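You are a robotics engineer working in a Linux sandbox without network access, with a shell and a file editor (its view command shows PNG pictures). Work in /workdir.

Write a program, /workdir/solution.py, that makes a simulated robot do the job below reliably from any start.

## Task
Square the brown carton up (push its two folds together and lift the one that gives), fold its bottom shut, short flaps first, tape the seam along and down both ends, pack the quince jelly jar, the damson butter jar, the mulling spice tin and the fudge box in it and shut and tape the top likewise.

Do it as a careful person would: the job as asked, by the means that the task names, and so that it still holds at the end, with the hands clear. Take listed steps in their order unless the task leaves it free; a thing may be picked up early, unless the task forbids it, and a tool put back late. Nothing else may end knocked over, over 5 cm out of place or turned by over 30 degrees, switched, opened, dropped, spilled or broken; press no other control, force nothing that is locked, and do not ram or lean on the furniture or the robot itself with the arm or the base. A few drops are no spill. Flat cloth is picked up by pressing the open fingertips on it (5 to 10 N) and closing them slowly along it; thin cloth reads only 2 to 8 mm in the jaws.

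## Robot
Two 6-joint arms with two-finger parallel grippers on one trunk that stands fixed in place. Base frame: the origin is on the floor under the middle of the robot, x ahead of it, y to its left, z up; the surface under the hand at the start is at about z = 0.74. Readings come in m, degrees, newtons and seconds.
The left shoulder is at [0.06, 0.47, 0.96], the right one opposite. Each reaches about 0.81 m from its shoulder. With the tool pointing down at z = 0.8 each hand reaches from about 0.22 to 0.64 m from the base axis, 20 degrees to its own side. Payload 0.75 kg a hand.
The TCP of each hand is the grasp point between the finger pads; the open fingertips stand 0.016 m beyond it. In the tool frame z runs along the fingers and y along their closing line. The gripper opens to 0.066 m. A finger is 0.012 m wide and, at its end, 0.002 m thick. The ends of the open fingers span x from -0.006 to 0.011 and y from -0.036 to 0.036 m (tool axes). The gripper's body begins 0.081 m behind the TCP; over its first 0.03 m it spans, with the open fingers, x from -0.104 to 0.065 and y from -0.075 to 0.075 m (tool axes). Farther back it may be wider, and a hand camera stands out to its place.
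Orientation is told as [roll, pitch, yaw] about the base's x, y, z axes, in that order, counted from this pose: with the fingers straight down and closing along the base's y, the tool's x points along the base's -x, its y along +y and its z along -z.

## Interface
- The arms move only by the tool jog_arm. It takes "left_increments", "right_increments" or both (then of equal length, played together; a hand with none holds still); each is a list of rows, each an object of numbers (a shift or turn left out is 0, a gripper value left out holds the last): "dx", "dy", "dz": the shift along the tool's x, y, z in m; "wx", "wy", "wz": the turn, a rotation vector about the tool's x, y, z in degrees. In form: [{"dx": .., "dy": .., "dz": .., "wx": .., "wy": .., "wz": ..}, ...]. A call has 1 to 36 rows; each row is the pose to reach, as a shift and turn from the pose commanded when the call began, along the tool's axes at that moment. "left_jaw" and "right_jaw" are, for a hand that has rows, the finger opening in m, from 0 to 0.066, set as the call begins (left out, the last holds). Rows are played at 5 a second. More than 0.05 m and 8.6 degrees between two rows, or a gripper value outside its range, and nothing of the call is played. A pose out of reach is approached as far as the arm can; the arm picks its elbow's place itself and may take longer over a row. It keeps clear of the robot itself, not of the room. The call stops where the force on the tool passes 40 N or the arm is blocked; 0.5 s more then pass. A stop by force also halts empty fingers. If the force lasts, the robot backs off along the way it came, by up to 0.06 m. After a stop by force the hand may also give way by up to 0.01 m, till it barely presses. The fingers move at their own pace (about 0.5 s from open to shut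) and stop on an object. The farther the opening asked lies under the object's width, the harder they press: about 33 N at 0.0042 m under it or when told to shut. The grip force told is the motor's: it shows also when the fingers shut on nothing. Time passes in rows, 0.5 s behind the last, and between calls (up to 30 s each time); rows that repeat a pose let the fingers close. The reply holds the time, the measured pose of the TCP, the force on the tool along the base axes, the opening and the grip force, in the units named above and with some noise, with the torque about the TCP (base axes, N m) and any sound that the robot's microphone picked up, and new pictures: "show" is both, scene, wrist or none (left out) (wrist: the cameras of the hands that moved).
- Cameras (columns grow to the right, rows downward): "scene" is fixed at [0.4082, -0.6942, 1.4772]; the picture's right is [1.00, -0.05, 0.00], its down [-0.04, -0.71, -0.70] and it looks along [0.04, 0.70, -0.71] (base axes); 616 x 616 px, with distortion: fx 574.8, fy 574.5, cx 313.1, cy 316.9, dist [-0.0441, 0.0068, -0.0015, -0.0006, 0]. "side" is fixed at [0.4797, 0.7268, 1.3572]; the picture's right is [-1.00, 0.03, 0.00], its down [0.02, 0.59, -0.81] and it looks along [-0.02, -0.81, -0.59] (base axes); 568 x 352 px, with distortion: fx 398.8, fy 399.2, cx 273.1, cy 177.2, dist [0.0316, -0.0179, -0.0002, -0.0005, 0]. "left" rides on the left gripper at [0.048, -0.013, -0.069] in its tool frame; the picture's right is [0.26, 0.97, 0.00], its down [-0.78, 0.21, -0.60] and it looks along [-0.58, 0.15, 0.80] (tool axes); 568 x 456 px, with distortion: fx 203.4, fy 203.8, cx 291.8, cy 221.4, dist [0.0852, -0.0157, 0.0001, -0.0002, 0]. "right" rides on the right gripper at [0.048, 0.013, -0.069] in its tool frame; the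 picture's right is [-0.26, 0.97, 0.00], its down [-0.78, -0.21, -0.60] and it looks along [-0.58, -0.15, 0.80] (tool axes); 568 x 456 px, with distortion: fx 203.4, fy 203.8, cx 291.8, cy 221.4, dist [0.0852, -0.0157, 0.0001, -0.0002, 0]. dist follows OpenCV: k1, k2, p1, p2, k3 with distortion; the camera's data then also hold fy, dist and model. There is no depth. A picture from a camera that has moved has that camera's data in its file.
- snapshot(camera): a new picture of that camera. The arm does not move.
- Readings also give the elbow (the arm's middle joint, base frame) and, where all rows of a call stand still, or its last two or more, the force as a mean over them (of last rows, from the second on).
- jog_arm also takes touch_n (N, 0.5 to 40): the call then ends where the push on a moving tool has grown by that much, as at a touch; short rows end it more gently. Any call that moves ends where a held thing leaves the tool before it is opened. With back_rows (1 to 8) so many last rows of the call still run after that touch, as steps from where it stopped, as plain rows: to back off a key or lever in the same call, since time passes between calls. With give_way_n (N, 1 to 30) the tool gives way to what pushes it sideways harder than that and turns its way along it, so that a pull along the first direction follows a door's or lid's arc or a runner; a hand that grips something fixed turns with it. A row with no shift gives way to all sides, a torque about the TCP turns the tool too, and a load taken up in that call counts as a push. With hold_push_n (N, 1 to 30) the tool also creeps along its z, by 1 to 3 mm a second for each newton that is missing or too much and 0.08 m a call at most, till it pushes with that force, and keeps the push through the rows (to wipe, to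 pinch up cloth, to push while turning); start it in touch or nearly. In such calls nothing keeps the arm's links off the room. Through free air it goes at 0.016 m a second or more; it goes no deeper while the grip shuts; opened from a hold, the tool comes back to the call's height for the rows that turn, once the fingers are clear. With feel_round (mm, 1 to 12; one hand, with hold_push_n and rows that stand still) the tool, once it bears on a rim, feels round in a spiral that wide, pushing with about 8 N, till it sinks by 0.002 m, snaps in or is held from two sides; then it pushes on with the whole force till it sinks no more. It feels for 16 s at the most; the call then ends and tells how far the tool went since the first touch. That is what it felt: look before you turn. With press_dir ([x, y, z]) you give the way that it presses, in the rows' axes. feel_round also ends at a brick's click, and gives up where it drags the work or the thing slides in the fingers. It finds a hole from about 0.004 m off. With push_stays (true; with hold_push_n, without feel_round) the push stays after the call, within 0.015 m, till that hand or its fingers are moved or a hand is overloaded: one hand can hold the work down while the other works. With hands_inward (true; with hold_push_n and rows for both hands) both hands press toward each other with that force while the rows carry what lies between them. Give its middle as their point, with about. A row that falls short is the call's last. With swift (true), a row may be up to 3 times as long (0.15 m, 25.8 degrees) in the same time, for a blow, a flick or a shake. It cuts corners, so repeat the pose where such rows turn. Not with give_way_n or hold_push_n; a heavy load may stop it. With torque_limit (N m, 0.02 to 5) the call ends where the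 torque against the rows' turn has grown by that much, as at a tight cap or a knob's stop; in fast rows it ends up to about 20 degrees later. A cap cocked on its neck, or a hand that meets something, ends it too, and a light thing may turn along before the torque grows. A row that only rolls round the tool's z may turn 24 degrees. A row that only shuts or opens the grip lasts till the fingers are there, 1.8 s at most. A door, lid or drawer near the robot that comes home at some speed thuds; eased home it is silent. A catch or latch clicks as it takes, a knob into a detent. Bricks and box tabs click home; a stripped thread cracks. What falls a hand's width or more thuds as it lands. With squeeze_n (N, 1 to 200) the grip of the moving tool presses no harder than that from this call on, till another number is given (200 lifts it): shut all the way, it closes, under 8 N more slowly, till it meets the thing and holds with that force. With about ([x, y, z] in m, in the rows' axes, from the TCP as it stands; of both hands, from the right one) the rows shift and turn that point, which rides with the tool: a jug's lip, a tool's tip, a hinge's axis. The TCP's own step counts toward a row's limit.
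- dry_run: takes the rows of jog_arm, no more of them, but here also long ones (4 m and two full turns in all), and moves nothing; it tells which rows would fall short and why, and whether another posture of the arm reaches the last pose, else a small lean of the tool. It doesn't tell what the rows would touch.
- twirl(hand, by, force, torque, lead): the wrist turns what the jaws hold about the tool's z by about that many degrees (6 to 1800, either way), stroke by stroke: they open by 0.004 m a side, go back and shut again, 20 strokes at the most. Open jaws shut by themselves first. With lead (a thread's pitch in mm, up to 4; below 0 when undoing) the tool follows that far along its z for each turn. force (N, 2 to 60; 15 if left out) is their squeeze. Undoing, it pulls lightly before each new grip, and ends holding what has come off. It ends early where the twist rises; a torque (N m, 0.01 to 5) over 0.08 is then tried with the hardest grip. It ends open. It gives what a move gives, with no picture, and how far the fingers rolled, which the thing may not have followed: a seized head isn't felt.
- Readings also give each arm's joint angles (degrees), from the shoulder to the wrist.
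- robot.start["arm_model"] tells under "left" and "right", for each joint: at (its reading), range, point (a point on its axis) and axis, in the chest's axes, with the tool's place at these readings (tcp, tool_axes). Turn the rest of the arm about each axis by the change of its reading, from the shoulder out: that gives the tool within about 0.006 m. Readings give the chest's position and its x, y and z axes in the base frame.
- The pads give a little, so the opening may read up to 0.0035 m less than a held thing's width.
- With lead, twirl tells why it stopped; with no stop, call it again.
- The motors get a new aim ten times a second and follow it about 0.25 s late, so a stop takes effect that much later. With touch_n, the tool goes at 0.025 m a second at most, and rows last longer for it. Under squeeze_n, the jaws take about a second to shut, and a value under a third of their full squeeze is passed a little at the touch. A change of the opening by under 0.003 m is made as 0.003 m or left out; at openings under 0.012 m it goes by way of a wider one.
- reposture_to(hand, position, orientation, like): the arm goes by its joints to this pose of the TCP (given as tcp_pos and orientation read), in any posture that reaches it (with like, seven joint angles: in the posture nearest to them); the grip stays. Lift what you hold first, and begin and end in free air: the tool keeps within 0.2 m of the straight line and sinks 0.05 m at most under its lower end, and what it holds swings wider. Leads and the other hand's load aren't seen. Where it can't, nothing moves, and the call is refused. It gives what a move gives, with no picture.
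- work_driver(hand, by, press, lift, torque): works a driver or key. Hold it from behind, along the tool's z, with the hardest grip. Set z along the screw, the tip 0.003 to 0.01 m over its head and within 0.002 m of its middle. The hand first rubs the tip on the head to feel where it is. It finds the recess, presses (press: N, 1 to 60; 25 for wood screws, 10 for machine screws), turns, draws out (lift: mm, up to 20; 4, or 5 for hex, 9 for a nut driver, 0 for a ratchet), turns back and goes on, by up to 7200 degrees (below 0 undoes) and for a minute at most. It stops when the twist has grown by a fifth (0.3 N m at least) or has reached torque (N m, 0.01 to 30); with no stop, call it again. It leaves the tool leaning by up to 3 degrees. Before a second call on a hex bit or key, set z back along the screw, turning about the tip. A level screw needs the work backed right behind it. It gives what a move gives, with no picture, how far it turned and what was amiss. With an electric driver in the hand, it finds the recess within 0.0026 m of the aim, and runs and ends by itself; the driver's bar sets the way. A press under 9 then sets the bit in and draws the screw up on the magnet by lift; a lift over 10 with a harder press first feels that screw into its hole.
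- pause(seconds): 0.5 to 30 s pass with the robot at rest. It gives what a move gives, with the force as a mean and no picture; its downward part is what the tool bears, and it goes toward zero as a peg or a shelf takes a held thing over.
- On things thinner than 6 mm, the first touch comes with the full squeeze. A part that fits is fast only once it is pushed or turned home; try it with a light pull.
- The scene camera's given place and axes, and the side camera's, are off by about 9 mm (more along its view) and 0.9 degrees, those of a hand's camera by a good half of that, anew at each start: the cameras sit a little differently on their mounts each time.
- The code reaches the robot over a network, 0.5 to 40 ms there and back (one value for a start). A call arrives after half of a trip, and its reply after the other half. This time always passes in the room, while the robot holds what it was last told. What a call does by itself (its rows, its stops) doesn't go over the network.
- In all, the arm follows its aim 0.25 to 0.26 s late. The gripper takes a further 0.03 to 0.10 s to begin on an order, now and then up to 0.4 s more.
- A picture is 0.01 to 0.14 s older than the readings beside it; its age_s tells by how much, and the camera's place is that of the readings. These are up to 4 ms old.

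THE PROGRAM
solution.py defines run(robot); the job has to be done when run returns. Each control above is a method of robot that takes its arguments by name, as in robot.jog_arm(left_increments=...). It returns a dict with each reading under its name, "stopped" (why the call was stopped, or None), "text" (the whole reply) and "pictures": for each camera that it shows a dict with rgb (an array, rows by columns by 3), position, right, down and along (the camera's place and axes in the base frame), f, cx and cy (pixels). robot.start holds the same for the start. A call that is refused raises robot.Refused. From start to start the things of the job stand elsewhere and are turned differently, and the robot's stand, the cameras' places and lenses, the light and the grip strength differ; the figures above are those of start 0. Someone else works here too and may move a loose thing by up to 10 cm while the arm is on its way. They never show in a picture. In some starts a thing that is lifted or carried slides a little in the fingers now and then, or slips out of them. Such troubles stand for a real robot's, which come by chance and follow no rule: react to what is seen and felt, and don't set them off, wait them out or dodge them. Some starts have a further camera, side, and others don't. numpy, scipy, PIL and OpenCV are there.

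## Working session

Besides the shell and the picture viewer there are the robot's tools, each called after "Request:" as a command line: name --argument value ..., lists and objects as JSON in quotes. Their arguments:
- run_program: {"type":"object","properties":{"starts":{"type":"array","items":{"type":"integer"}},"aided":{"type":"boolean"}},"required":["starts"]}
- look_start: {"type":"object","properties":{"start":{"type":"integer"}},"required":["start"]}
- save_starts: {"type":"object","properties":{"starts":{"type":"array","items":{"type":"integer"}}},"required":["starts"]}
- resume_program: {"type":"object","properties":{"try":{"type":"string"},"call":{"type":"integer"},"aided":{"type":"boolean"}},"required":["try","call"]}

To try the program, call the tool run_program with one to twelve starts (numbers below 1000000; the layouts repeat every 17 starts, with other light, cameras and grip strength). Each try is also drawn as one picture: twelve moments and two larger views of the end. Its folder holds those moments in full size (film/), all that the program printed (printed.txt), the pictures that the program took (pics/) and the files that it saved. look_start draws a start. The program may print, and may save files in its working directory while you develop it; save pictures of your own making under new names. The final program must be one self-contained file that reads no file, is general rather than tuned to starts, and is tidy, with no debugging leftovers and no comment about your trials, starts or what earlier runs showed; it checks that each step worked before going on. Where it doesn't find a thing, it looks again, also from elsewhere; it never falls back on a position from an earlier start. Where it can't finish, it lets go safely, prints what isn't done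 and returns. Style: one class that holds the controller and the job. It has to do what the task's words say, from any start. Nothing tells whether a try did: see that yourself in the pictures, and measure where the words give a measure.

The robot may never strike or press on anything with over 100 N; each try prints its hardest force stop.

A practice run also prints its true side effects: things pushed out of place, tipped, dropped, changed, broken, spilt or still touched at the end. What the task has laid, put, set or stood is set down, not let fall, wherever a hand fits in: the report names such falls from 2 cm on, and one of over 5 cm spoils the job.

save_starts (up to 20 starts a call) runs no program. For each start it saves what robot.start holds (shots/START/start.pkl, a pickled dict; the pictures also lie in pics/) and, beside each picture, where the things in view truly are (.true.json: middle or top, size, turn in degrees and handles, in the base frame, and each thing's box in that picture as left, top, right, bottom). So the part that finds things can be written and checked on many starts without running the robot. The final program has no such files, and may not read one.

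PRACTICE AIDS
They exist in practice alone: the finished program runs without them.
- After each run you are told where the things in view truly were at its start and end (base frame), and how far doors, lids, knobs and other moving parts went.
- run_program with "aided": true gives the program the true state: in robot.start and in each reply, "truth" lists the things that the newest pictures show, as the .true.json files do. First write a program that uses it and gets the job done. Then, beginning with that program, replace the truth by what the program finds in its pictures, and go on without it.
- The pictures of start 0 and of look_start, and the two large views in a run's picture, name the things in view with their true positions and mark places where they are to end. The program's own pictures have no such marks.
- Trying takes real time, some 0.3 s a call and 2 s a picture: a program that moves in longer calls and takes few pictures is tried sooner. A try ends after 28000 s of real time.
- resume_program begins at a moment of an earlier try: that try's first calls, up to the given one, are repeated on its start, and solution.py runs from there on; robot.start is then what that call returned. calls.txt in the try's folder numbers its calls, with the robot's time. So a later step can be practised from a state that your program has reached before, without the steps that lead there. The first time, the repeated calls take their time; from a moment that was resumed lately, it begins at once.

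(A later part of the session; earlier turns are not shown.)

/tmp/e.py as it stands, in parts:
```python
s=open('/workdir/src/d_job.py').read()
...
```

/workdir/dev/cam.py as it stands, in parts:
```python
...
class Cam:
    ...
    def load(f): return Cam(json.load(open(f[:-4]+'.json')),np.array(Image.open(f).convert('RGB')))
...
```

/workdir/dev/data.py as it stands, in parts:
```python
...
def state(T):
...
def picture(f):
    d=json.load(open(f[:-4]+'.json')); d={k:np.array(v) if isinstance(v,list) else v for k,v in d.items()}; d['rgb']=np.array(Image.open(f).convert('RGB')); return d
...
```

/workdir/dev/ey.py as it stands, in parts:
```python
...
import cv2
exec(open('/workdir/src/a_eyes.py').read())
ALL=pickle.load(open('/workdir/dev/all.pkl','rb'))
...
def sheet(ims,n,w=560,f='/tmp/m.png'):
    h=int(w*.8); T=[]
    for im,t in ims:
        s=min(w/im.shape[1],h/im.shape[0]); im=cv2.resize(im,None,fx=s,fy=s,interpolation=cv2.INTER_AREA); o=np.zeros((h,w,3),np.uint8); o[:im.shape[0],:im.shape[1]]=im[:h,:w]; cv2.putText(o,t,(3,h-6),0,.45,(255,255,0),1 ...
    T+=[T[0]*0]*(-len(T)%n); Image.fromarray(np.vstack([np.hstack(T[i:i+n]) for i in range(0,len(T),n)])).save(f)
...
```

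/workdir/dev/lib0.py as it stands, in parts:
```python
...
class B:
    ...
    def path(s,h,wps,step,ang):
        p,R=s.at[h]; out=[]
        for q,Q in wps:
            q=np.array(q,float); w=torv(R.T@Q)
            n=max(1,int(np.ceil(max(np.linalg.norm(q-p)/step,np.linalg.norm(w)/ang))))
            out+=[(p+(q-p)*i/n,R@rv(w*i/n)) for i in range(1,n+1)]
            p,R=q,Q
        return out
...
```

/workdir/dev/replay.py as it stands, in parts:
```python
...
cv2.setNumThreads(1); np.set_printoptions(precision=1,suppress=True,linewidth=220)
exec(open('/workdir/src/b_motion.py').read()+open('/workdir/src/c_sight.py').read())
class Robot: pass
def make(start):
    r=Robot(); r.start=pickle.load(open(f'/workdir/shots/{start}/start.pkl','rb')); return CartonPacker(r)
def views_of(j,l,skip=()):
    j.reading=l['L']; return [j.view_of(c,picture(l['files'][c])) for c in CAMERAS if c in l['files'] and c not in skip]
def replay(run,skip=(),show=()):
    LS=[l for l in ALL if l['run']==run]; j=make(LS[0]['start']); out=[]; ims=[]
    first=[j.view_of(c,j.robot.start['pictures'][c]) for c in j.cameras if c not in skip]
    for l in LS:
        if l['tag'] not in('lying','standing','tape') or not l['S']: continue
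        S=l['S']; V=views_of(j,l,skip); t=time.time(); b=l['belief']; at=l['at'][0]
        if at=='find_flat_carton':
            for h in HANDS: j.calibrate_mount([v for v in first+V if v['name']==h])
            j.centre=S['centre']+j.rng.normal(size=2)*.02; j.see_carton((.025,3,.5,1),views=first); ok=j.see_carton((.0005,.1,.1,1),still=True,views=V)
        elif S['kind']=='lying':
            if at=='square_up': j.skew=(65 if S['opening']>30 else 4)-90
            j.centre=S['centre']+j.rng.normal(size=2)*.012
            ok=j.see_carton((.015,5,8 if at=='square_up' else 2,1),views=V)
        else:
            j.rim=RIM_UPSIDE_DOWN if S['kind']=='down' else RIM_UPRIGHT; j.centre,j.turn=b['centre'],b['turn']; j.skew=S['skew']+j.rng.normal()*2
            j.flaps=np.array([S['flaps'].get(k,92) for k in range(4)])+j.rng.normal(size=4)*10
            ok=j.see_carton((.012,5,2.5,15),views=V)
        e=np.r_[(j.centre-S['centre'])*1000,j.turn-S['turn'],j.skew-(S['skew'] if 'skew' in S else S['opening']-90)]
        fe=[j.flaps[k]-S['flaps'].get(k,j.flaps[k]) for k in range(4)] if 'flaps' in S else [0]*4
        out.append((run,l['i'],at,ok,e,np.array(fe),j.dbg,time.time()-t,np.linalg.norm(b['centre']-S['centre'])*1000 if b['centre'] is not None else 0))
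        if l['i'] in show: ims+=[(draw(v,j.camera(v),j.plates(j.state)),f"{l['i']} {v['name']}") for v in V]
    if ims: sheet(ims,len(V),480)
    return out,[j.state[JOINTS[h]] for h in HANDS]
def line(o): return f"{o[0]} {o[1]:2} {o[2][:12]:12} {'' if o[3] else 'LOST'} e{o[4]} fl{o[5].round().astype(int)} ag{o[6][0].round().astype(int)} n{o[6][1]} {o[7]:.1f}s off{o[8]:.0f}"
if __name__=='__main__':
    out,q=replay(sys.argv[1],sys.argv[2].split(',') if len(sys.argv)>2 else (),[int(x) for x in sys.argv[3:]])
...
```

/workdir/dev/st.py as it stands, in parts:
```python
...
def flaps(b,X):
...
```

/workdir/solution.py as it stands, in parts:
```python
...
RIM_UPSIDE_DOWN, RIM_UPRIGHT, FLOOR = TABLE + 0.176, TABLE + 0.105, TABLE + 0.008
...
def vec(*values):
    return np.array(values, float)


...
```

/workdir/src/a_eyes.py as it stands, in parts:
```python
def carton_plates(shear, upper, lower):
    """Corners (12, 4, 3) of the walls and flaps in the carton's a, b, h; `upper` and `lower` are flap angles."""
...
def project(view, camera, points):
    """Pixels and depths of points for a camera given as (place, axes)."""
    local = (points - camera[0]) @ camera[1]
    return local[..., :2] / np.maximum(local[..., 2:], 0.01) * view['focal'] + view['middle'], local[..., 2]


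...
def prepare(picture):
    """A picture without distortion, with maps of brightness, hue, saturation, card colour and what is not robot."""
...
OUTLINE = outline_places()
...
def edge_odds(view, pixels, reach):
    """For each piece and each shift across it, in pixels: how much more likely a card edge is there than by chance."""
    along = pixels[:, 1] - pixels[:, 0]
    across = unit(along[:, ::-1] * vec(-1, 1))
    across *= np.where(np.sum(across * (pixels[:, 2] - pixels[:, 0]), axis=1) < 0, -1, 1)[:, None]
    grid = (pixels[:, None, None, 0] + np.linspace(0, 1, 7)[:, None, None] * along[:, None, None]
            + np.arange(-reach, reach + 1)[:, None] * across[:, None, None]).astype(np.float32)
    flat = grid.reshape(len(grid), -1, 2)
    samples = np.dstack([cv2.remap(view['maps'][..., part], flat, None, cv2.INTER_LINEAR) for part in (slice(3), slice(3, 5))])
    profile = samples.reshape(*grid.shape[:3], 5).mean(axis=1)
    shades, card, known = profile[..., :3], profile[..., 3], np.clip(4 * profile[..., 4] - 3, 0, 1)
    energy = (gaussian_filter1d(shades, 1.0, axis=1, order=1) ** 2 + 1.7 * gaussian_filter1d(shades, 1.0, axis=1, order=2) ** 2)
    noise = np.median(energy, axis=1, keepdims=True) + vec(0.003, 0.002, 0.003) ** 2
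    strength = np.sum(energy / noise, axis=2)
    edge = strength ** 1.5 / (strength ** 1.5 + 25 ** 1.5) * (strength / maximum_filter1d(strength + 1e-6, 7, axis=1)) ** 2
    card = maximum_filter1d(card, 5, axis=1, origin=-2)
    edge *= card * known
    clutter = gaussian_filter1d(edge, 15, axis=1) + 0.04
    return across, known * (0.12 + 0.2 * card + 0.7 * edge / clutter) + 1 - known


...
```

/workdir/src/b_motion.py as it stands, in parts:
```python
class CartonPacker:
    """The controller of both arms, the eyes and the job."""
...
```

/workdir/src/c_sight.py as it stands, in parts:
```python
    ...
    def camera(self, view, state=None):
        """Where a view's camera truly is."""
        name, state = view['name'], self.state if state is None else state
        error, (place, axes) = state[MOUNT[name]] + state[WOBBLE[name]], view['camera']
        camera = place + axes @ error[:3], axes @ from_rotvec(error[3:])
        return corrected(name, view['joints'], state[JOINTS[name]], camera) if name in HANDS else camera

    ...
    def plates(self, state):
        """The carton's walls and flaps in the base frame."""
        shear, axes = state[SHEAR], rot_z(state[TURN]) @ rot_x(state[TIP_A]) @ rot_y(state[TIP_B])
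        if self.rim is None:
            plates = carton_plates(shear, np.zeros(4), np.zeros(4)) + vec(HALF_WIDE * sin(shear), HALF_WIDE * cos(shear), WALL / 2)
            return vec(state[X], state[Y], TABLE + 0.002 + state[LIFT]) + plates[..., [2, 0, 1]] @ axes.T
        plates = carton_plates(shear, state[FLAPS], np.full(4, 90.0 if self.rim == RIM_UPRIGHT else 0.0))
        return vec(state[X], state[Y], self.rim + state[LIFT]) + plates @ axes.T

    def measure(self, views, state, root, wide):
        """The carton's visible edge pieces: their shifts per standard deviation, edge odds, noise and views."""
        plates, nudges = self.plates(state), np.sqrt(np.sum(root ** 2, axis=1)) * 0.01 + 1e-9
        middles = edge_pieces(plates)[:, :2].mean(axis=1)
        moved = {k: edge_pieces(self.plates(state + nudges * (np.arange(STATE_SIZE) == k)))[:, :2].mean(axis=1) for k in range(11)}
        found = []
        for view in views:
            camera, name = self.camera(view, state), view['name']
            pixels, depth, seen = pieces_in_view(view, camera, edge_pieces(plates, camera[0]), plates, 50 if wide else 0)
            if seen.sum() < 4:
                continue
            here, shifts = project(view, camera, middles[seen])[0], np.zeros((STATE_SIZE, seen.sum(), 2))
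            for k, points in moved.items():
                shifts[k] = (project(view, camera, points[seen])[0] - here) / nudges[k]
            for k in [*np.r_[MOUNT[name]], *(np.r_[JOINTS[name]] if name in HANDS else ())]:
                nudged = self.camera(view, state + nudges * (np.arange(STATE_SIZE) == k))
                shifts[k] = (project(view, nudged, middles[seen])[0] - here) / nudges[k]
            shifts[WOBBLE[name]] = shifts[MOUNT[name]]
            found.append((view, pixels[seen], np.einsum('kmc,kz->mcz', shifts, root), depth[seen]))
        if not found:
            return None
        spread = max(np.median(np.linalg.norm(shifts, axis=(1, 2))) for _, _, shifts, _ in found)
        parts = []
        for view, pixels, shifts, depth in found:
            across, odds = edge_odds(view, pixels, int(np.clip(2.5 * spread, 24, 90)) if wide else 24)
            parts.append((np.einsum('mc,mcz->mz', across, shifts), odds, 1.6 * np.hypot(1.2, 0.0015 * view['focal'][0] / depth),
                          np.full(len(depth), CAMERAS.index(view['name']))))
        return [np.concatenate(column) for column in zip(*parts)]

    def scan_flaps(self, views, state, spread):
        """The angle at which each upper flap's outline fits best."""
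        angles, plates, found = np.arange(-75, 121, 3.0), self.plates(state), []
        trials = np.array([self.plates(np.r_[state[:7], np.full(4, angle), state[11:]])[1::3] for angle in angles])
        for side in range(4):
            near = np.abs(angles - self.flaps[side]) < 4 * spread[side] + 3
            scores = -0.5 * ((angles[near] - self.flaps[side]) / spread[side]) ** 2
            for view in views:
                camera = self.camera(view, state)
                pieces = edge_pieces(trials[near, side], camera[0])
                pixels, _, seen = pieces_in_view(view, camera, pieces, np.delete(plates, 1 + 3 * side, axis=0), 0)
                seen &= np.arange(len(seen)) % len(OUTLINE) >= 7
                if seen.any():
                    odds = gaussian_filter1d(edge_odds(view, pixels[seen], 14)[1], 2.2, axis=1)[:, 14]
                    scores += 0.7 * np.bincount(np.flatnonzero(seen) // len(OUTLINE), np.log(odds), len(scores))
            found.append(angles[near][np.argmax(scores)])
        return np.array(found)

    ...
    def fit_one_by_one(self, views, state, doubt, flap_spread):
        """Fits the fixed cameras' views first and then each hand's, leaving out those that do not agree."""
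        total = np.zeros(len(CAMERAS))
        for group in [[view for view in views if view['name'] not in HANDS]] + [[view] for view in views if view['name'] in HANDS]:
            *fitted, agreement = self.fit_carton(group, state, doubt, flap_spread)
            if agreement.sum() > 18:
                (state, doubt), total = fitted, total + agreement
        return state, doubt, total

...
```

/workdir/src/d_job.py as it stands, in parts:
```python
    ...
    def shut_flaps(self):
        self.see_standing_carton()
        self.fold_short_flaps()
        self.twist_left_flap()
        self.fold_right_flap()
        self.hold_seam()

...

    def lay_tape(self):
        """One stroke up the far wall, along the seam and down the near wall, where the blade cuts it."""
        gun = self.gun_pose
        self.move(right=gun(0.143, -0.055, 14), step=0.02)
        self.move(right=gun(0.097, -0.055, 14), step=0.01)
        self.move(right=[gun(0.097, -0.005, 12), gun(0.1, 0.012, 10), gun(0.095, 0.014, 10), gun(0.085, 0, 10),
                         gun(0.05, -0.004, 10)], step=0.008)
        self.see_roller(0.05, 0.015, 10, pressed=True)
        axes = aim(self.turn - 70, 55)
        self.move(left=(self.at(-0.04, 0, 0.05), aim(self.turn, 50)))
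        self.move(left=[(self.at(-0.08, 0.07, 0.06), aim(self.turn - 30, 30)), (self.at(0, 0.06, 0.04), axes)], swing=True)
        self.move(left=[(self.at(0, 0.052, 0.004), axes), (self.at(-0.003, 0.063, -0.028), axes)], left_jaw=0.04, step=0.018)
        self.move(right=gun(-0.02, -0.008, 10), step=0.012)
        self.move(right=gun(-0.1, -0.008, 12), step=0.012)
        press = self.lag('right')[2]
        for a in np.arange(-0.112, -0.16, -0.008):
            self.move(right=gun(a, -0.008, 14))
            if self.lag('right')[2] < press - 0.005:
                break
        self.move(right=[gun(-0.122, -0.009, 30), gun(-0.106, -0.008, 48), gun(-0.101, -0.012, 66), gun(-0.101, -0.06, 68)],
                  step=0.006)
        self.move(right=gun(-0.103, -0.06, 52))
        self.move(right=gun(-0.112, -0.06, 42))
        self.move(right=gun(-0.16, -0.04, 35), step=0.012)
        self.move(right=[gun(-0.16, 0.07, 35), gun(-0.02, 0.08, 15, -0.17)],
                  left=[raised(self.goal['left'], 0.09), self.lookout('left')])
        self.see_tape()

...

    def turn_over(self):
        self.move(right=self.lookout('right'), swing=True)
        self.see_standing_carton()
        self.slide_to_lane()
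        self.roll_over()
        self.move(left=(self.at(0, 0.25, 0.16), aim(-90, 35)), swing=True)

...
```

```bash
cd /workdir/dev; cat > replay_all.py <<'E'
from replay import *
from multiprocessing import Pool
def job(a):
    try: return replay(*a)[0]
    except Exception as e:
        import traceback; print(a,traceback.format_exc()[-300:]); return []
if __name__=='__main__':
    runs=sorted({l['run'] for l in ALL if l['i']==0 and l['at'][0]=='find_flat_carton' and l['run']>=sys.argv[1]})
    with Pool(2) as p: R=sum(p.map(job,[(r,('side',)) for r in runs],1),[])
    pickle.dump(R,open('rep.pkl','wb')); E=np.array([o[4] for o in R]); print(len(R),np.percentile(np.abs(E),[50,90,97],axis=0),np.mean([o[7] for o in R]))
    for o in R:
        if not o[3] or np.abs(o[4][:2]).max()>6 or abs(o[4][2])>2.5 or (np.abs(o[5]).max()>12 and o[2] not in('lay_tape','turn_over','slide_to_lane','roll_over','hold_seam')): print(line(o))
E
time python3 replay_all.py 057 | sed -E 's/  +/ /g'
```

```text
409 [[1.6 1.4 0.4 0.5]
 [4.1 3.7 0.8 1.3]
 [7.1 6.1 1.2 2. ]] 0.8690984115040973
057_start0 5 square_up e[-0.6 9.1 -0.8 -4.4] fl[0 0 0 0] ag[67 0 58 57] n1 0.4s off7
057_start0 6 stand_up e[-1.4 9.4 -0.6 -4.6] fl[0 0 0 0] ag[69 0 57 36] n1 0.4s off0
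057_start0 9 twist_left_f e[-0.4 -2.5 -0.8 -0.4] fl[-1 1 15 0] ag[82 0 11 19] n1 0.7s off3
057_start0 32 place e[-1.5 -2.4 -0.6 -0.6] fl[ 0 -2 31 -1] ag[50 0 0 85] n2 1.7s off0
057_start0 40 place e[-1. -1.8 -0.5 -0.5] fl[ 0 -1 30 -1] ag[51 0 0 80] n2 1.7s off0
057_start1 42 place e[-29. -5. -2.4 -1.2] fl[ 9 14 -6 1] ag[36 0 0 0] n4 2.7s off0
057_start10 5 square_up e[ 0.7 10. 0. -2. ] fl[0 0 0 0] ag[61 0 85 43] n1 0.4s off76
057_start10 6 stand_up e[-0.8 10.8 -0.2 -1.9] fl[0 0 0 0] ag[72 0 86 39] n1 0.4s off0
057_start14 0 find_flat_ca e[ 8.5 -0.6 -0.7 1.1] fl[0 0 0 0] ag[116 0 64 112] n2 2.3s off0
057_start14 3 centre_carto e[ 8.4 0.9 -0.7 0.4] fl[0 0 0 0] ag[124 0 17 105] n2 1.0s off42
057_start14 4 push_folds e[ 6.6 0.6 -0.2 2. ] fl[0 0 0 0] ag[33 0 42 23] n1 0.5s off0
057_start14 5 square_up e[ 7.6 0.6 -0.3 -0.3] fl[0 0 0 0] ag[73 0 65 62] n1 0.5s off4
057_start14 6 stand_up e[ 7.9 0.2 -0.5 -0.4] fl[0 0 0 0] ag[106 0 76 40] n1 0.4s off0
057_start14 7 stand_up e[ 9.5 -2.4 -0.6 0.3] fl[ 3 -2 2 -2] ag[100 0 55 11] n1 0.7s off14
057_start14 8 shut_flaps e[ 7.2 -1.8 -0.3 0.6] fl[ 0 -1 1 0] ag[123 0 66 65] n1 0.7s off14
057_start14 9 twist_left_f e[ 6.1 -1.1 -0.7 -0.4] fl[ 0 0 -1 2] ag[95 0 24 39] n3 2.0s off51
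057_start15 9 twist_left_f LOST e[ 12.5 5.5 -70. 1.3] fl[-4 -7 8 4] ag[0 0 0 0] n4 2.4s off14
057_start5 0 find_flat_ca e[ 7.1 -0.2 -0.4 1.1] fl[0 0 0 0] ag[139 0 80 98] n2 2.2s off0
057_start5 3 centre_carto e[ 6.4 -0.1 -0.5 0.9] fl[0 0 0 0] ag[121 0 50 99] n1 0.6s off37
057_start5 4 push_folds e[ 6.5 -1.3 -0.4 1.2] fl[0 0 0 0] ag[66 0 31 20] n1 0.6s off0
057_start7 28 place e[-3.2 -2.3 0.1 -0.3] fl[ 0 -1 25 1] ag[31 0 0 84] n2 1.7s off0
057_start7 29 place e[-3.1 -0.8 0.1 -0.3] fl[ 0 -1 21 0] ag[32 0 64 65] n1 0.8s off1
057_start7 33 place e[-2.9 -0.8 0. -0.4] fl[ 0 -1 21 -1] ag[34 0 54 63] n1 0.8s off0
057_start7 36 place e[-2.5 -1.4 0.3 -0. ] fl[ 0 -2 -28 1] ag[34 0 20 68] n1 0.8s off0
057_start7 40 place e[-3. -1. 0.1 -0.5] fl[ 0 1 -42 -1] ag[36 0 0 67] n2 1.7s off0
057_start7 41 place e[-2.8 -1. 0.4 -0.2] fl[ 0 2 24 -1] ag[35 0 0 55] n2 1.6s off0
058_start10 5 square_up e[ 2.1 7.9 -0.1 -1.6] fl[0 0 0 0] ag[56 0 92 64] n1 0.4s off55
058_start10 6 stand_up e[ 0.6 8.1 0. -1.3] fl[0 0 0 0] ag[67 0 86 59] n1 0.5s off0
058_start11 5 square_up e[-3. 6.7 -1.2 -4. ] fl[0 0 0 0] ag[ 63 0 102 55] n1 0.4s off61
058_start11 6 stand_up e[-2.3 7.2 -0.9 -4.3] fl[0 0 0 0] ag[ 70 0 100 34] n1 0.4s off0
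058_start13 7 stand_up e[ 1. -3.4 -0.3 0.8] fl[37 -3 -1 1] ag[59 0 57 30] n1 0.7s off7
058_start14 0 find_flat_ca e[ 8. 0.1 -0.6 1.1] fl[0 0 0 0] ag[116 0 63 113] n2 2.3s off0
058_start14 3 centre_carto e[ 7.9 0.8 -0.3 0.5] fl[0 0 0 0] ag[125 0 16 106] n1 0.4s off41
058_start14 4 push_folds e[6.3 0.7 0.2 2. ] fl[0 0 0 0] ag[36 0 41 17] n1 0.4s off0
058_start14 5 square_up e[ 6. 0.6 -0.6 -0. ] fl[0 0 0 0] ag[82 0 66 75] n1 0.5s off19
058_start14 6 stand_up e[ 6.4 -0.5 -0.7 0. ] fl[0 0 0 0] ag[116 0 75 39] n1 0.4s off0
058_start14 7 stand_up e[ 7.3 -0.9 -0.8 -0.2] fl[ 2 -1 1 0] ag[110 0 58 14] n1 0.7s off9
058_start14 8 shut_flaps e[ 6.7 -0.4 -0.1 0.9] fl[ 0 -1 1 1] ag[116 0 67 70] n1 0.8s off14
058_start14 9 fold_short_f e[ 7.1 0.2 -0.4 0.4] fl[ 0 0 6 -1] ag[111 0 56 0] n1 0.6s off0
058_start14 10 twist_left_f e[8.5 1.3 0.3 0.9] fl[-2 0 -1 -1] ag[97 0 21 15] n1 0.6s off33
058_start15 5 square_up e[-0.7 8.1 0.6 -2. ] fl[0 0 0 0] ag[56 0 93 58] n1 0.5s off15
058_start15 6 stand_up e[-1.6 9. 0.9 -2.5] fl[0 0 0 0] ag[68 0 91 41] n1 0.4s off0
058_start3 7 stand_up e[-0.9 -6.1 -1.3 -0.5] fl[ 1 -1 0 0] ag[55 0 66 -2] n1 0.7s off5
058_start5 0 find_flat_ca e[ 6.5 -0.3 -0.4 1.1] fl[0 0 0 0] ag[137 0 82 96] n2 2.2s off0
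058_start5 3 centre_carto e[6.2 0.1 0.1 0.9] fl[0 0 0 0] ag[115 0 46 93] n1 0.5s off37
059_start0 10 twist_left_f e[-0.7 -0. -0.7 0.3] fl[-1 2 13 0] ag[79 0 34 22] n1 0.7s off13
059_start0 29 place e[-1.1 -2. -0.4 -0.5] fl[ 0 -1 33 -2] ag[50 0 0 95] n2 1.6s off0
059_start1 41 place e[-26.6 -4.4 -1.6 -2.7] fl[ 9 -2 -6 1] ag[42 0 0 0] n4 3.1s off0
059_start11 11 fold_right_f e[-3.4 -3. -0.4 0.1] fl[ -4 -21 -6 0] ag[62 0 -5 35] n1 0.5s off3
059_start11 36 place e[-1.9 -1.6 -0.9 -0.4] fl[ 0 2 20 -2] ag[ 0 0 0 67] n4 3.6s off0
059_start15 6 stand_up e[-0.9 6.2 0.2 -1.8] fl[0 0 0 0] ag[97 0 96 42] n1 0.5s off0
059_start3 7 stand_up e[-0.3 -6.4 -1.2 -0.6] fl[ 0 -2 0 1] ag[44 0 40 -8] n1 0.8s off22
059_start3 9 fold_short_f e[-1.7 -4.2 -0.7 -0.3] fl[-12 -2 -3 0] ag[75 0 59 0] n2 1.4s off0
059_start5 0 find_flat_ca e[ 7. -0.1 -0.3 1.1] fl[0 0 0 0] ag[139 0 81 100] n2 2.3s off0
059_start5 3 centre_carto e[ 6. 0.8 -0.6 0.8] fl[0 0 0 0] ag[119 0 51 93] n1 0.5s off36
real	3m23.955s
user	6m17.884s
sys	0m15.133s
```

```bash
cd /workdir/dev; python3 replay.py 059_start1 side 21 40 41 > /dev/null
```

```text
(no output)
```

View /tmp/m.png

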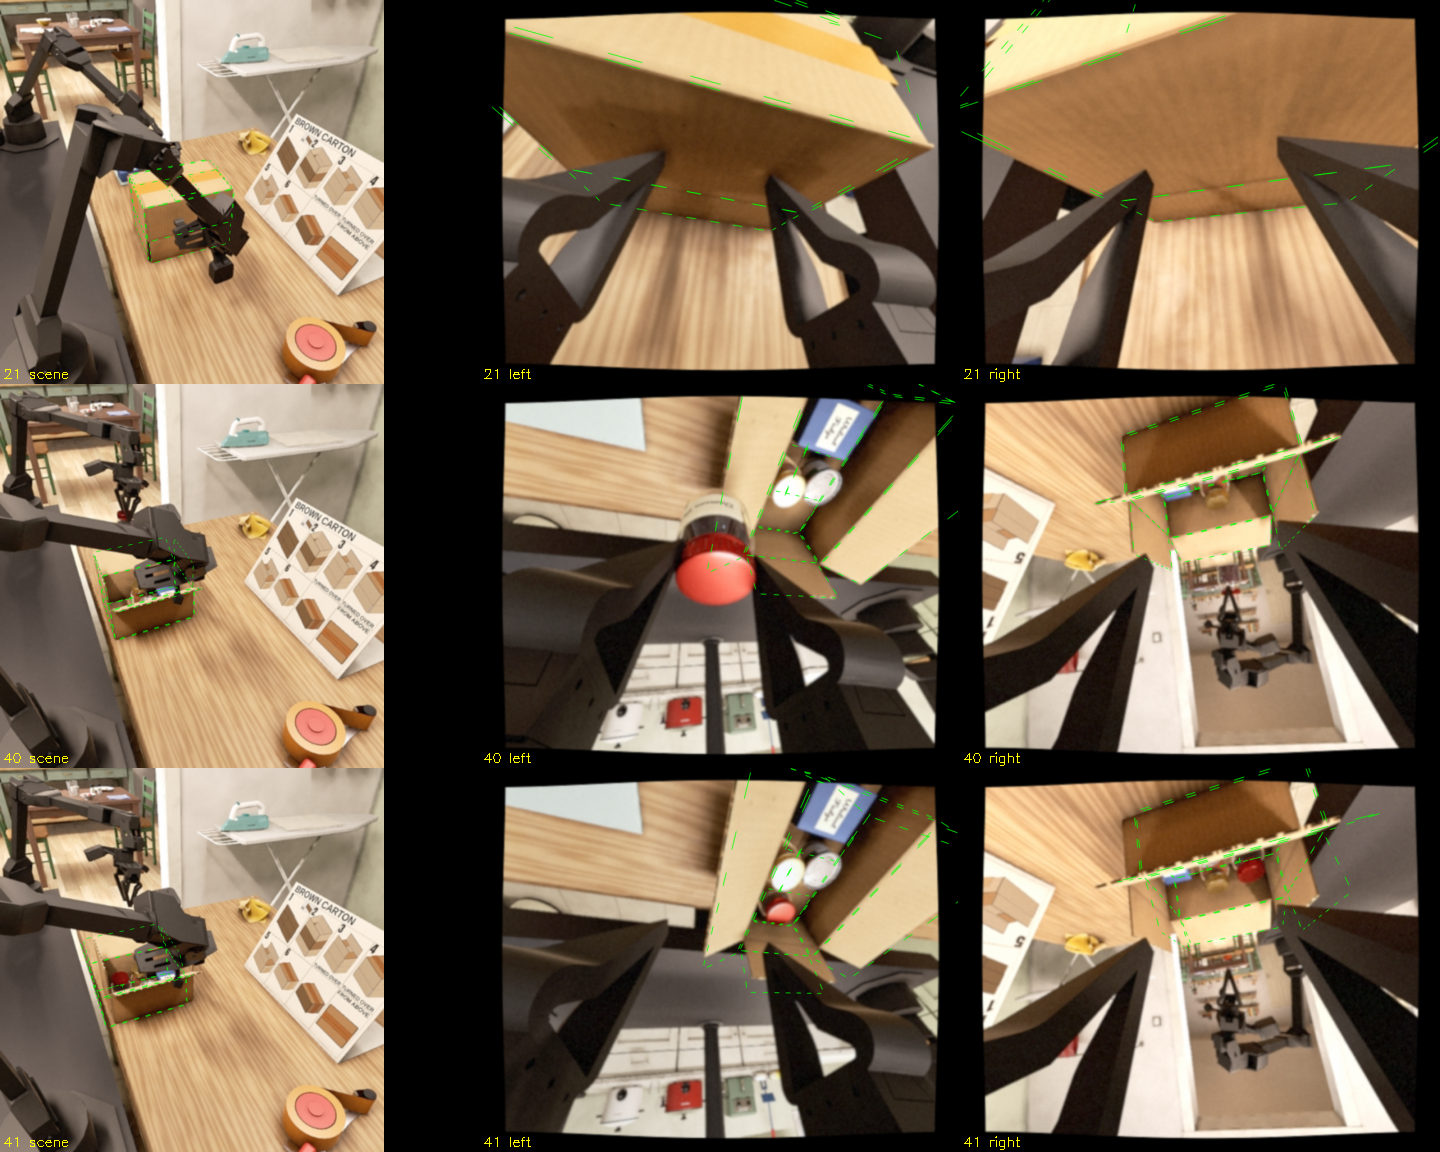

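```bash
cd /workdir/dev; cat > /tmp/a.py <<'E'
import sys; sys.path.insert(0,'/workdir/dev')
from replay import *
old=CartonPacker.fit_carton
def f(s,views,state,doubt,fs=None):
    r=old(s,views,state,doubt,fs)
    if s.rim==RIM_UPRIGHT and s.reading['time']>T0 and s.reading['time']<T0+1: print([v['name'] for v in views],state[:11]*[1e3,1e3,1,1,1e3,1,1,1,1,1,1],'\n   ',r[0][:11]*[1e3,1e3,1,1,1e3,1,1,1,1,1,1],r[2])
    return r
CartonPacker.fit_carton=f
T0=[l for l in ALL if l['run']=='059_start1' and l['i']==41][0]['L']['time']-.5
replay('059_start1',('side',))
E
python3 /tmp/a.py
```

```text
['scene', 'left', 'right'] [333.  -54.    1.   -1.1   0.    0.    0.   15.2 -57.3   0.4 -34.7] 
    [332.7 -54.5   0.8   1.2  -0.9   0.1   0.1  -0.1 -57.2   1.6 -56.1] [  3.9   0.  -14.4  49.6]
['scene'] [333.  -54.    1.   -1.1   0.    0.    0.   15.2 -57.3   0.4 -34.7] 
    [306.4 -58.4  -0.6  -0.9  -0.3   0.2  -0.5   9.2 -57.6  -6.1 -53.7] [42.2  0.   0.   0. ]
['left'] [306.4 -58.4  -0.6  -0.9  -0.3   0.2  -0.5   9.2 -57.6  -6.1 -53.7] 
    [306.7 -56.9   0.1  -0.1  -1.    0.3  -0.4   3.8 -59.5  -9.  -51.2] [ 0.   0.  -9.5  0. ]
['right'] [306.4 -58.4  -0.6  -0.9  -0.3   0.2  -0.5   9.2 -57.6  -6.1 -53.7] 
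    [306.7 -56.   -0.2  -0.4  -0.9  -0.   -0.5 -27.8 -56.9  -9.  -56. ] [  0.    0.    0.  -21.1]
['scene', 'left', 'right'] [333.  -54.    1.   -1.1   0.    0.    0.   15.2 -57.3   0.4 -34.7] 
    [333.1 -54.5   0.9   1.5  -0.9   0.1   0.2  -0.  -57.2   1.3 -56. ] [  3.8   0.  -14.8  48.2]
['scene'] [333.  -54.    1.   -1.1   0.    0.    0.   15.2 -57.3   0.4 -34.7] 
    [305.9 -58.7  -0.8  -1.1  -0.2   0.2  -0.6  18.4 -57.8  -5.9 -53.5] [41.7  0.   0.   0. ]
['left'] [305.9 -58.7  -0.8  -1.1  -0.2   0.2  -0.6  18.4 -57.8  -5.9 -53.5] 
    [306.3 -57.    0.1  -0.1  -1.    0.3  -0.4   3.1 -59.6  -9.  -51.1] [ 0.   0.  -8.8  0. ]
['right'] [305.9 -58.7  -0.8  -1.1  -0.2   0.2  -0.6  18.4 -57.8  -5.9 -53.5] 
    [306.4 -56.4  -0.3  -0.5  -0.9  -0.   -0.5 -26.  -56.9  -9.1 -55.8] [  0.    0.    0.  -21.4]
```

```bash
cd /workdir/src; python3 - <<'E'
s=open('c_sight.py').read()
s=s.replace('''        plates = carton_plates(shear, state[FLAPS], np.full(4, 90.0 if self.rim == RIM_UPRIGHT else 0.0))
        return vec(state[X], state[Y], self.rim + state[LIFT]) + plates @ axes.T
''','''        plates = carton_plates(shear, state[FLAPS], np.full(4, 90.0 if self.rim == RIM_UPRIGHT else 0.0))
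        if self.rim == RIM_UPRIGHT:
            plates[2::3, :, 2] += 0.04  # a false floor, as the goods hide the inside that high
        return vec(state[X], state[Y], self.rim + state[LIFT]) + plates @ axes.T

    def telling_pieces(self, state):
        """Which edge pieces show in pictures: not the floor's, and not those of a shut seam."""
        telling = np.ones((4, 3, len(OUTLINE)), bool)
        telling[:, 2] = self.rim != RIM_UPRIGHT
        telling[state[FLAPS] > 80, 1, 10:17] = False
        return telling.ravel()
''')
s=s.replace('''            if seen.sum() < 4:''','''            seen &= self.telling_pieces(state)
            if seen.sum() < 4:''')
s=s.replace('''            if agreement.sum() > 18:
                (state, doubt), total = fitted, total + agreement
''','''            total += agreement
            if agreement.sum() > 18:
                state, doubt = fitted
''')
s=s.replace("scores = -0.5 * ((angles[near] - self.flaps[side]) / spread[side]) ** 2","scores = -((angles[near] - self.flaps[side]) / spread[side]) ** 2")
s=s.replace('''                seen &= np.arange(len(seen)) % len(OUTLINE) >= 7
''','''                piece = np.arange(len(seen)) % len(OUTLINE)
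                seen &= piece >= 7
''')
s=s.replace('''                    scores += 0.7 * np.bincount(''','''                    taped = (np.repeat(angles[near], len(OUTLINE)) > 80) & (piece >= 10) & (piece < 17)
                    odds = np.where(taped[seen], np.maximum(odds, 1.3), odds)
                    scores += 0.7 * np.bincount(''')
open('c_sight.py','w').write(s)
s=open('a_eyes.py').read()
s=s.replace("known * (0.12 + 0.2 * card + 0.7 * edge / clutter)","known * (0.2 + 0.2 * card + 0.65 * edge / clutter)")
open('a_eyes.py','w').write(s)
E
cd ../dev; sed -i "s/ and o\[2\] not in('lay_tape','turn_over','slide_to_lane','roll_over','hold_seam'))/)/; s/np.abs(o\[4\]\[:2\]).max()>6/np.abs(o[4][:2]).max()>(11 if o[2] in ('square_up','stand_up') else 9)/" replay_all.py; python3 replay_all.py 057 | sed -E 's/  +/ /g'; python3 - <<'E'
import pickle,numpy as np
R=pickle.load(open('/workdir/dev/rep.pkl','rb')); G={}
for o in R: G.setdefault((o[2],o[1]>22),[]).append(np.r_[o[6][0][[0,2,3]],o[6][0].sum(),o[6][1]])
for k,v in G.items(): print(k,len(v),np.median(v,0).round(),np.min(v,0).round())
E
```

```text
409 [[1.5 1.3 0.4 0.5]
 [4. 3.6 0.8 1.3]
 [7. 5.9 1.2 2. ]] 0.7385424728207017
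057_start0 9 twist_left_f e[-1. -0.8 -0.4 -0.1] fl[-1 0 13 -1] ag[80 0 18 13] n1 0.8s off3
057_start0 11 hold_seam e[-0.2 1.5 -1.4 -0.1] fl[-14 3 -16 3] ag[34 0 18 6] n4 3.1s off2
057_start0 19 turn_over e[-2. -0.9 -0.4 -0.8] fl[18 -3 -9 -4] ag[79 0 30 44] n1 0.6s off6
057_start0 20 slide_to_lan e[-0.4 0.3 -0.9 -0.4] fl[ 9 -13 -10 -18] ag[59 0 25 43] n1 0.6s off0
057_start0 21 roll_over e[-1.2 -1.4 -0.6 0.1] fl[ 9 -14 3 -22] ag[67 0 7 20] n1 0.5s off18
057_start1 12 hold_seam e[-2.1 0.4 -0.6 -1.1] fl[ -1 1 -12 2] ag[64 0 37 -2] n1 0.5s off12
057_start1 20 turn_over e[-1.9 0.3 -0.2 -0.5] fl[ -2 -2 -8 -16] ag[92 0 42 44] n1 0.6s off2
057_start1 41 place e[0.3 0.2 0.1 0. ] fl[ -1 0 -30 -1] ag[21 0 7 54] n1 0.7s off0
057_start1 45 shut_flaps e[-0.1 2.1 1.2 -0.5] fl[ 3 2 31 1] ag[74 0 19 24] n1 0.6s off0
057_start15 9 twist_left_f LOST e[ 12.5 5.5 -70. 1.3] fl[-4 -7 8 4] ag[-14 0 -4 -1] n4 2.4s off14
057_start2 11 hold_seam e[-0.1 -0.2 -0.5 -0.2] fl[-20 2 -12 2] ag[73 0 24 7] n1 0.6s off8
057_start2 19 turn_over e[-1.2 -0.8 -0.1 0.2] fl[ -7 -3 -9 -18] ag[104 0 46 54] n1 0.6s off6
057_start2 21 roll_over e[-1.8 -1.5 -0.1 -0.6] fl[18 -5 4 28] ag[61 0 8 23] n1 0.4s off12
057_start7 11 hold_seam e[-2.3 1.3 -0.4 -0.2] fl[ 5 2 -13 1] ag[40 0 24 12] n1 0.5s off13
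057_start7 17 lay_tape e[-2.5 -0.7 -0.2 -0.1] fl[-10 -6 -13 -4] ag[54 0 45 -3] n2 0.9s off4
057_start7 20 slide_to_lan e[-2.7 0.1 -0.4 -0.6] fl[-10 -13 -6 -10] ag[52 0 27 36] n1 0.4s off0
057_start7 21 roll_over e[-1.8 -0.7 -0.9 -0.6] fl[ 0 -13 6 12] ag[70 0 10 9] n1 0.5s off6
057_start7 28 place e[-2.1 -0.7 0.1 -0.1] fl[ 0 -1 24 0] ag[26 0 21 63] n1 0.7s off0
057_start7 29 place e[-2.5 -0.8 0.2 -0.2] fl[ 0 -1 21 0] ag[28 0 54 55] n1 0.7s off1
057_start7 41 place e[-2.8 -0.5 -0.1 -0.9] fl[ -1 -1 -27 -2] ag[35 0 22 57] n1 0.6s off0
058_start11 10 twist_left_f e[-2.3 -2.5 -0.5 -0.1] fl[ 0 1 23 -1] ag[83 0 10 0] n1 0.6s off30
058_start13 7 stand_up e[ 2.5 -3.6 -0.4 0.4] fl[15 -3 -1 1] ag[59 0 57 30] n1 0.6s off7
058_start14 10 twist_left_f e[7.7 1.6 0.1 0.5] fl[-17 0 -1 -1] ag[93 0 21 10] n1 0.4s off33
058_start3 10 twist_left_f e[ 0.4 -4.2 0.2 0.8] fl[-18 0 0 0] ag[56 0 12 5] n1 0.6s off42
058_start5 10 twist_left_f e[ 4.9 -0.3 -0.5 -0.3] fl[-15 2 0 0] ag[91 0 18 12] n1 0.4s off37
059_start0 12 hold_seam e[-0.4 1.2 -0.7 -0.2] fl[ 5 2 -15 1] ag[43 0 26 6] n1 0.4s off2
059_start0 20 turn_over e[-1.6 -0.4 0.2 0.1] fl[ -7 -3 -10 -18] ag[106 0 32 53] n1 0.6s off1
059_start0 21 slide_to_lan e[-1.1 0. 0. -0. ] fl[ -7 -13 12 -7] ag[80 0 25 31] n1 0.5s off0
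059_start0 22 roll_over e[-0.6 -1.6 -0.5 -0.1] fl[ -9 -15 -8 -23] ag[72 0 9 18] n1 0.5s off13
059_start1 11 hold_seam e[-0.9 0.8 -0.4 0.5] fl[-17 2 -8 1] ag[75 0 40 -3] n1 0.6s off15
059_start1 17 lay_tape e[-0.5 1.3 -0.3 0.8] fl[ -6 -3 -6 -15] ag[85 0 57 -6] n2 1.3s off1
059_start1 19 turn_over e[-0.5 1.4 -0.3 0.9] fl[ -4 -1 -9 -15] ag[101 0 45 50] n1 0.6s off1
059_start11 11 fold_right_f e[-3.4 -3. -0.4 0.1] fl[ -4 -21 -6 0] ag[67 0 -3 34] n1 0.4s off3
059_start11 12 hold_seam e[-3.2 -0.8 -0.7 0.1] fl[-16 2 11 0] ag[34 0 21 15] n4 2.1s off9
059_start11 22 roll_over e[-2.8 -3. -0.8 -0.2] fl[ -6 -10 -9 -16] ag[65 0 1 18] n1 0.5s off10
('find_flat_carton', False) 30 [135.  47.  78. 257.   2.] [ 50.  21.  27. 154.   2.]
('centre_carton', False) 28 [105.  36. 103. 231.   2.] [ 68.   9.  76. 181.   1.]
('push_folds', False) 40 [ 84.  46.  22. 167.   1.] [33. 19. -4. 66.  1.]
('square_up', False) 39 [ 81.  85.  61. 216.   1.] [ 36.  62.  42. 183.   1.]
('stand_up', False) 51 [ 93.  68.  34. 186.   1.] [48. 35. -6. 83.  1.]
('shut_flaps', False) 26 [111.  52.  84. 242.   1.] [ 67.  31.  64. 209.   1.]
('twist_left_flap', False) 23 [ 83.  18.  13. 115.   1.] [-14.  -4.  -1. -19.   1.]
('hold_seam', False) 14 [ 67.  13.  27. 108.   1.] [34.  2. -3. 58.  1.]
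('lay_tape', False) 7 [ 65.  50.  -3. 115.   1.] [26. 41. -9. 74.  1.]
('turn_over', False) 7 [ 92.  42.  53. 177.   1.] [ 76.  30.  44. 153.   1.]
('slide_to_lane', False) 7 [ 59.  27.  37. 127.   1.] [ 52.  25.  31. 115.   1.]
('roll_over', False) 11 [53.  9. 20. 93.  1.] [33.  1.  9. 53.  1.]
('spread_flaps', True) 14 [ 41.  36.  54. 138.   1.] [ 13.  29.  41. 107.   1.]
('shift_sideways', True) 9 [ 40.   8.  64. 116.   1.] [17.  0. 56. 83.  1.]
('place', True) 56 [ 29.  25.  61. 116.   1.] [11. -9. 46. 75.  1.]
('slide_to_top_place', True) 7 [ 58.  52.  36. 153.   1.] [ 31.  41.  31. 112.   1.]
('raise_long_flaps', True) 7 [ 62.  57.  65. 189.   1.] [ 49.  53.  50. 163.   1.]
('shut_flaps', True) 7 [ 61.  29.  32. 118.   1.] [ 56.  19.  24. 115.   1.]
('roll_over', True) 3 [ 31.  45.  49. 121.   1.] [ 27.  42.  44. 120.   1.]
('fold_right_flap', False) 4 [ 66.   3.  30. 101.   1.] [54. -3. 20. 86.  1.]
('fold_short_flaps', False) 16 [103.  46.   3. 146.   1.] [ 55.  29.  -7. 102.   1.]
('fold_short_flaps', True) 3 [ 79.  34.   0. 121.   1.] [ 79.  32.  -2. 114.   1.]
```

```bash
cd /workdir/dev; cat > /tmp/a.py <<'E'
import sys; sys.path.insert(0,'/workdir/dev')
from ey import *
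ims=[]; seen=set()
for l in ALL:
    if l['tag']=='goods' and l['step']==0 and l['start'] not in seen and l['run']>'057':
        seen.add(l['start']); v=prepare(picture(l['files']['left'])); c=np.mean([l['T'][n]['centre'] for n in l['T'] if 'jar' in n or 'tin' in n or 'fudge' in n],0)
        u=project(v,v['camera'],c)[0].astype(int); im=np.pad(np.uint8(v['rgb']),((200,200),(200,200),(0,0)))
        ims.append((cv2.resize(im[u[1]+130:u[1]+270,u[0]+112:u[0]+288],None,fx=2,fy=2,interpolation=cv2.INTER_CUBIC),str(l['start'])))
for l in ALL:
    if l['tag']=='goods' and l['run']=='059_start11' and l['step'] in(9,10,11) : ims.append((np.uint8(prepare(picture(l['files']['left']))['rgb']),l['at'][0]))
sheet(ims[:24],6,320)
E
python3 /tmp/a.py
```

```text
(no output)
```

View /tmp/m.png

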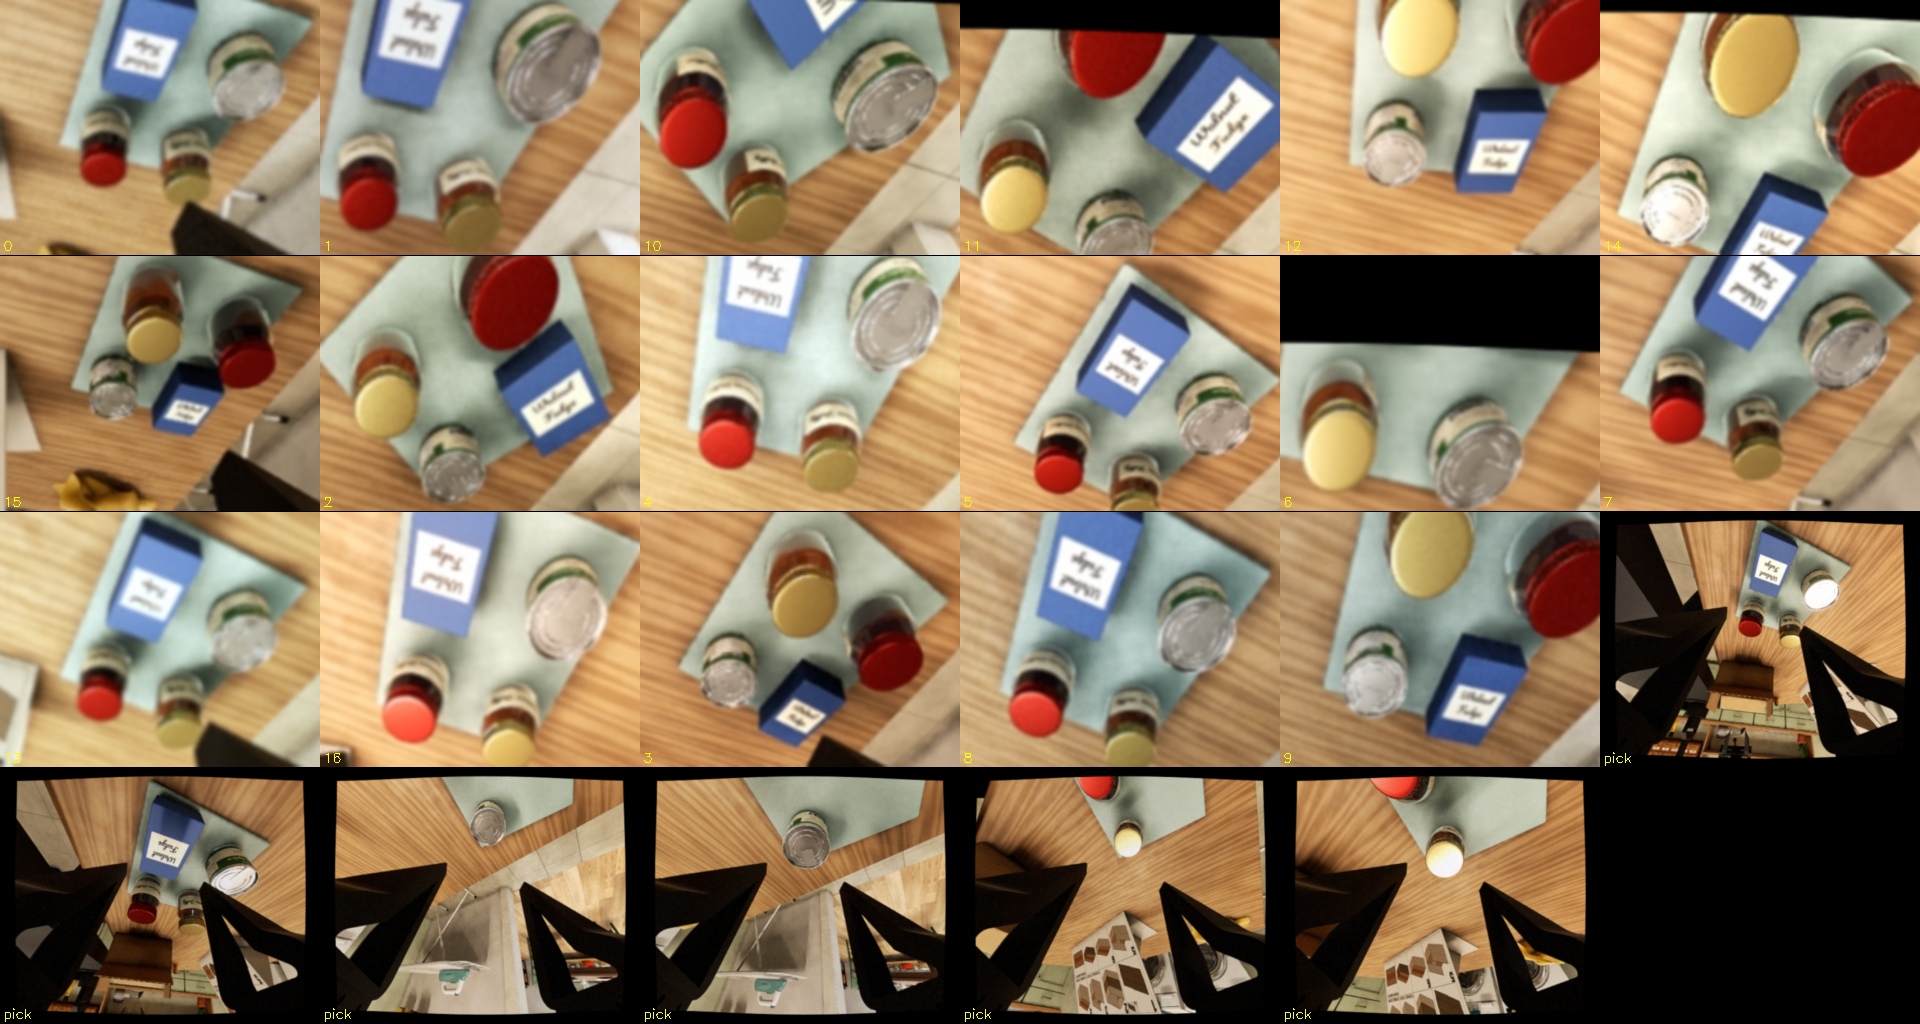

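```bash
cd /workdir/dev; python3 - <<'E'
s=open('replay.py').read()
s=s.replace("        if l['tag'] not in('lying','standing','tape') or not l['S']: continue\n","        STATES[run,l['i']]=j.state.copy(); STATES[run,l['i']][np.r_[tuple(WOBBLE.values())]]=0\n        if l['tag'] not in('lying','standing','tape') or not l['S']: continue\n").replace("class Robot: pass","STATES={}\nclass Robot: pass")
open('replay.py','w').write(s)
s=open('replay_all.py').read()
s=s.replace("try: return replay(*a)[0]","try:\n        r=replay(*a)[0]; pickle.dump({k:v for k,v in STATES.items() if k[0]==a[0]},open(f'/tmp/st_{a[0]}.pkl','wb')); return r")
open('replay_all.py','w').write(s)
E
python3 replay_all.py 057 >/dev/null; python3 -c "
import glob,pickle
S={}
for f in glob.glob('/tmp/st_*.pkl'): S.update(pickle.load(open(f,'rb')))
pickle.dump(S,open('states.pkl','wb')); print(len(S))"
cat >> ../src/a_eyes.py <<'E'


def plan_view(view, camera, middle, reach, cell):
    """The picture as seen from straight above, for things at the height of `middle`; rows run along y."""
    steps = np.arange(-round(reach / cell), round(reach / cell) + 1) * cell
    pixels, depth = project(view, camera, middle + np.dstack([*np.meshgrid(steps, steps), np.zeros((len(steps),) * 2)]))
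    pixels = np.where(depth[..., None] > 0.03, pixels, -9).astype(np.float32)
    return cv2.remap(view['rgb'], pixels, None, cv2.INTER_LINEAR), cv2.remap(view['maps'][..., 4], pixels, None, cv2.INTER_LINEAR)
E
cat > /tmp/a.py <<'E'
import sys; sys.path.insert(0,'/workdir/dev')
from replay import *
ST=pickle.load(open('/workdir/dev/states.pkl','rb')); ims=[]
def show(l,cam,name,z,reach,cell):
    j=make(l['start']); j.state=ST[l['run'],l['i']]; v=[v for v in views_of(j,l) if v['name']==cam][0]; t=l['T'][name]
    im=np.uint8(plan_view(v,j.camera(v),vec(*t['centre'][:2],z),reach,cell)[0]); n=len(im)//2
    im=cv2.warpAffine(im,cv2.getRotationMatrix2D((n,n),t['yaw'],1),im.shape[:2])
    k=int(round((.01 if reach<.1 else .02)/cell)); im[n%k::k,n%k::k]=(0,255,0); im[n%k+1::k,n%k::k]=(0,255,0);im[n%k::k,n%k+1::k]=(0,255,0); im[n-1:n+2,n-1:n+2]=(255,0,255)
    return im
rows=[]
for run in('059_start11','059_start0'):
    P=[l for l in ALL if l['run']==run and l['at'][0]=='pick']
    rows.append(np.hstack([show(P[i],'left',n,z,.05,.00025)[:400,:400] for i,n,z in((1,'fudge box',.784),(3,'mulling spice tin',.798),(5,'quince jelly jar',.82),(7,'damson butter jar',.82))]))
G=[l for l in ALL if l['run']=='059_start1' and l['at'][0] in('take_gun','survey') and l['tag']=='gun']
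rows.append(np.hstack([show(G[0],'right','red tape gun',.797,.2,.0005)[200:600,:800],show(G[1],'right','red tape gun',.783,.2,.0005)[200:600,:800]]))
Image.fromarray(np.vstack(rows)).save('/tmp/m.png')
E
python3 /tmp/a.py
```

```text
574
```

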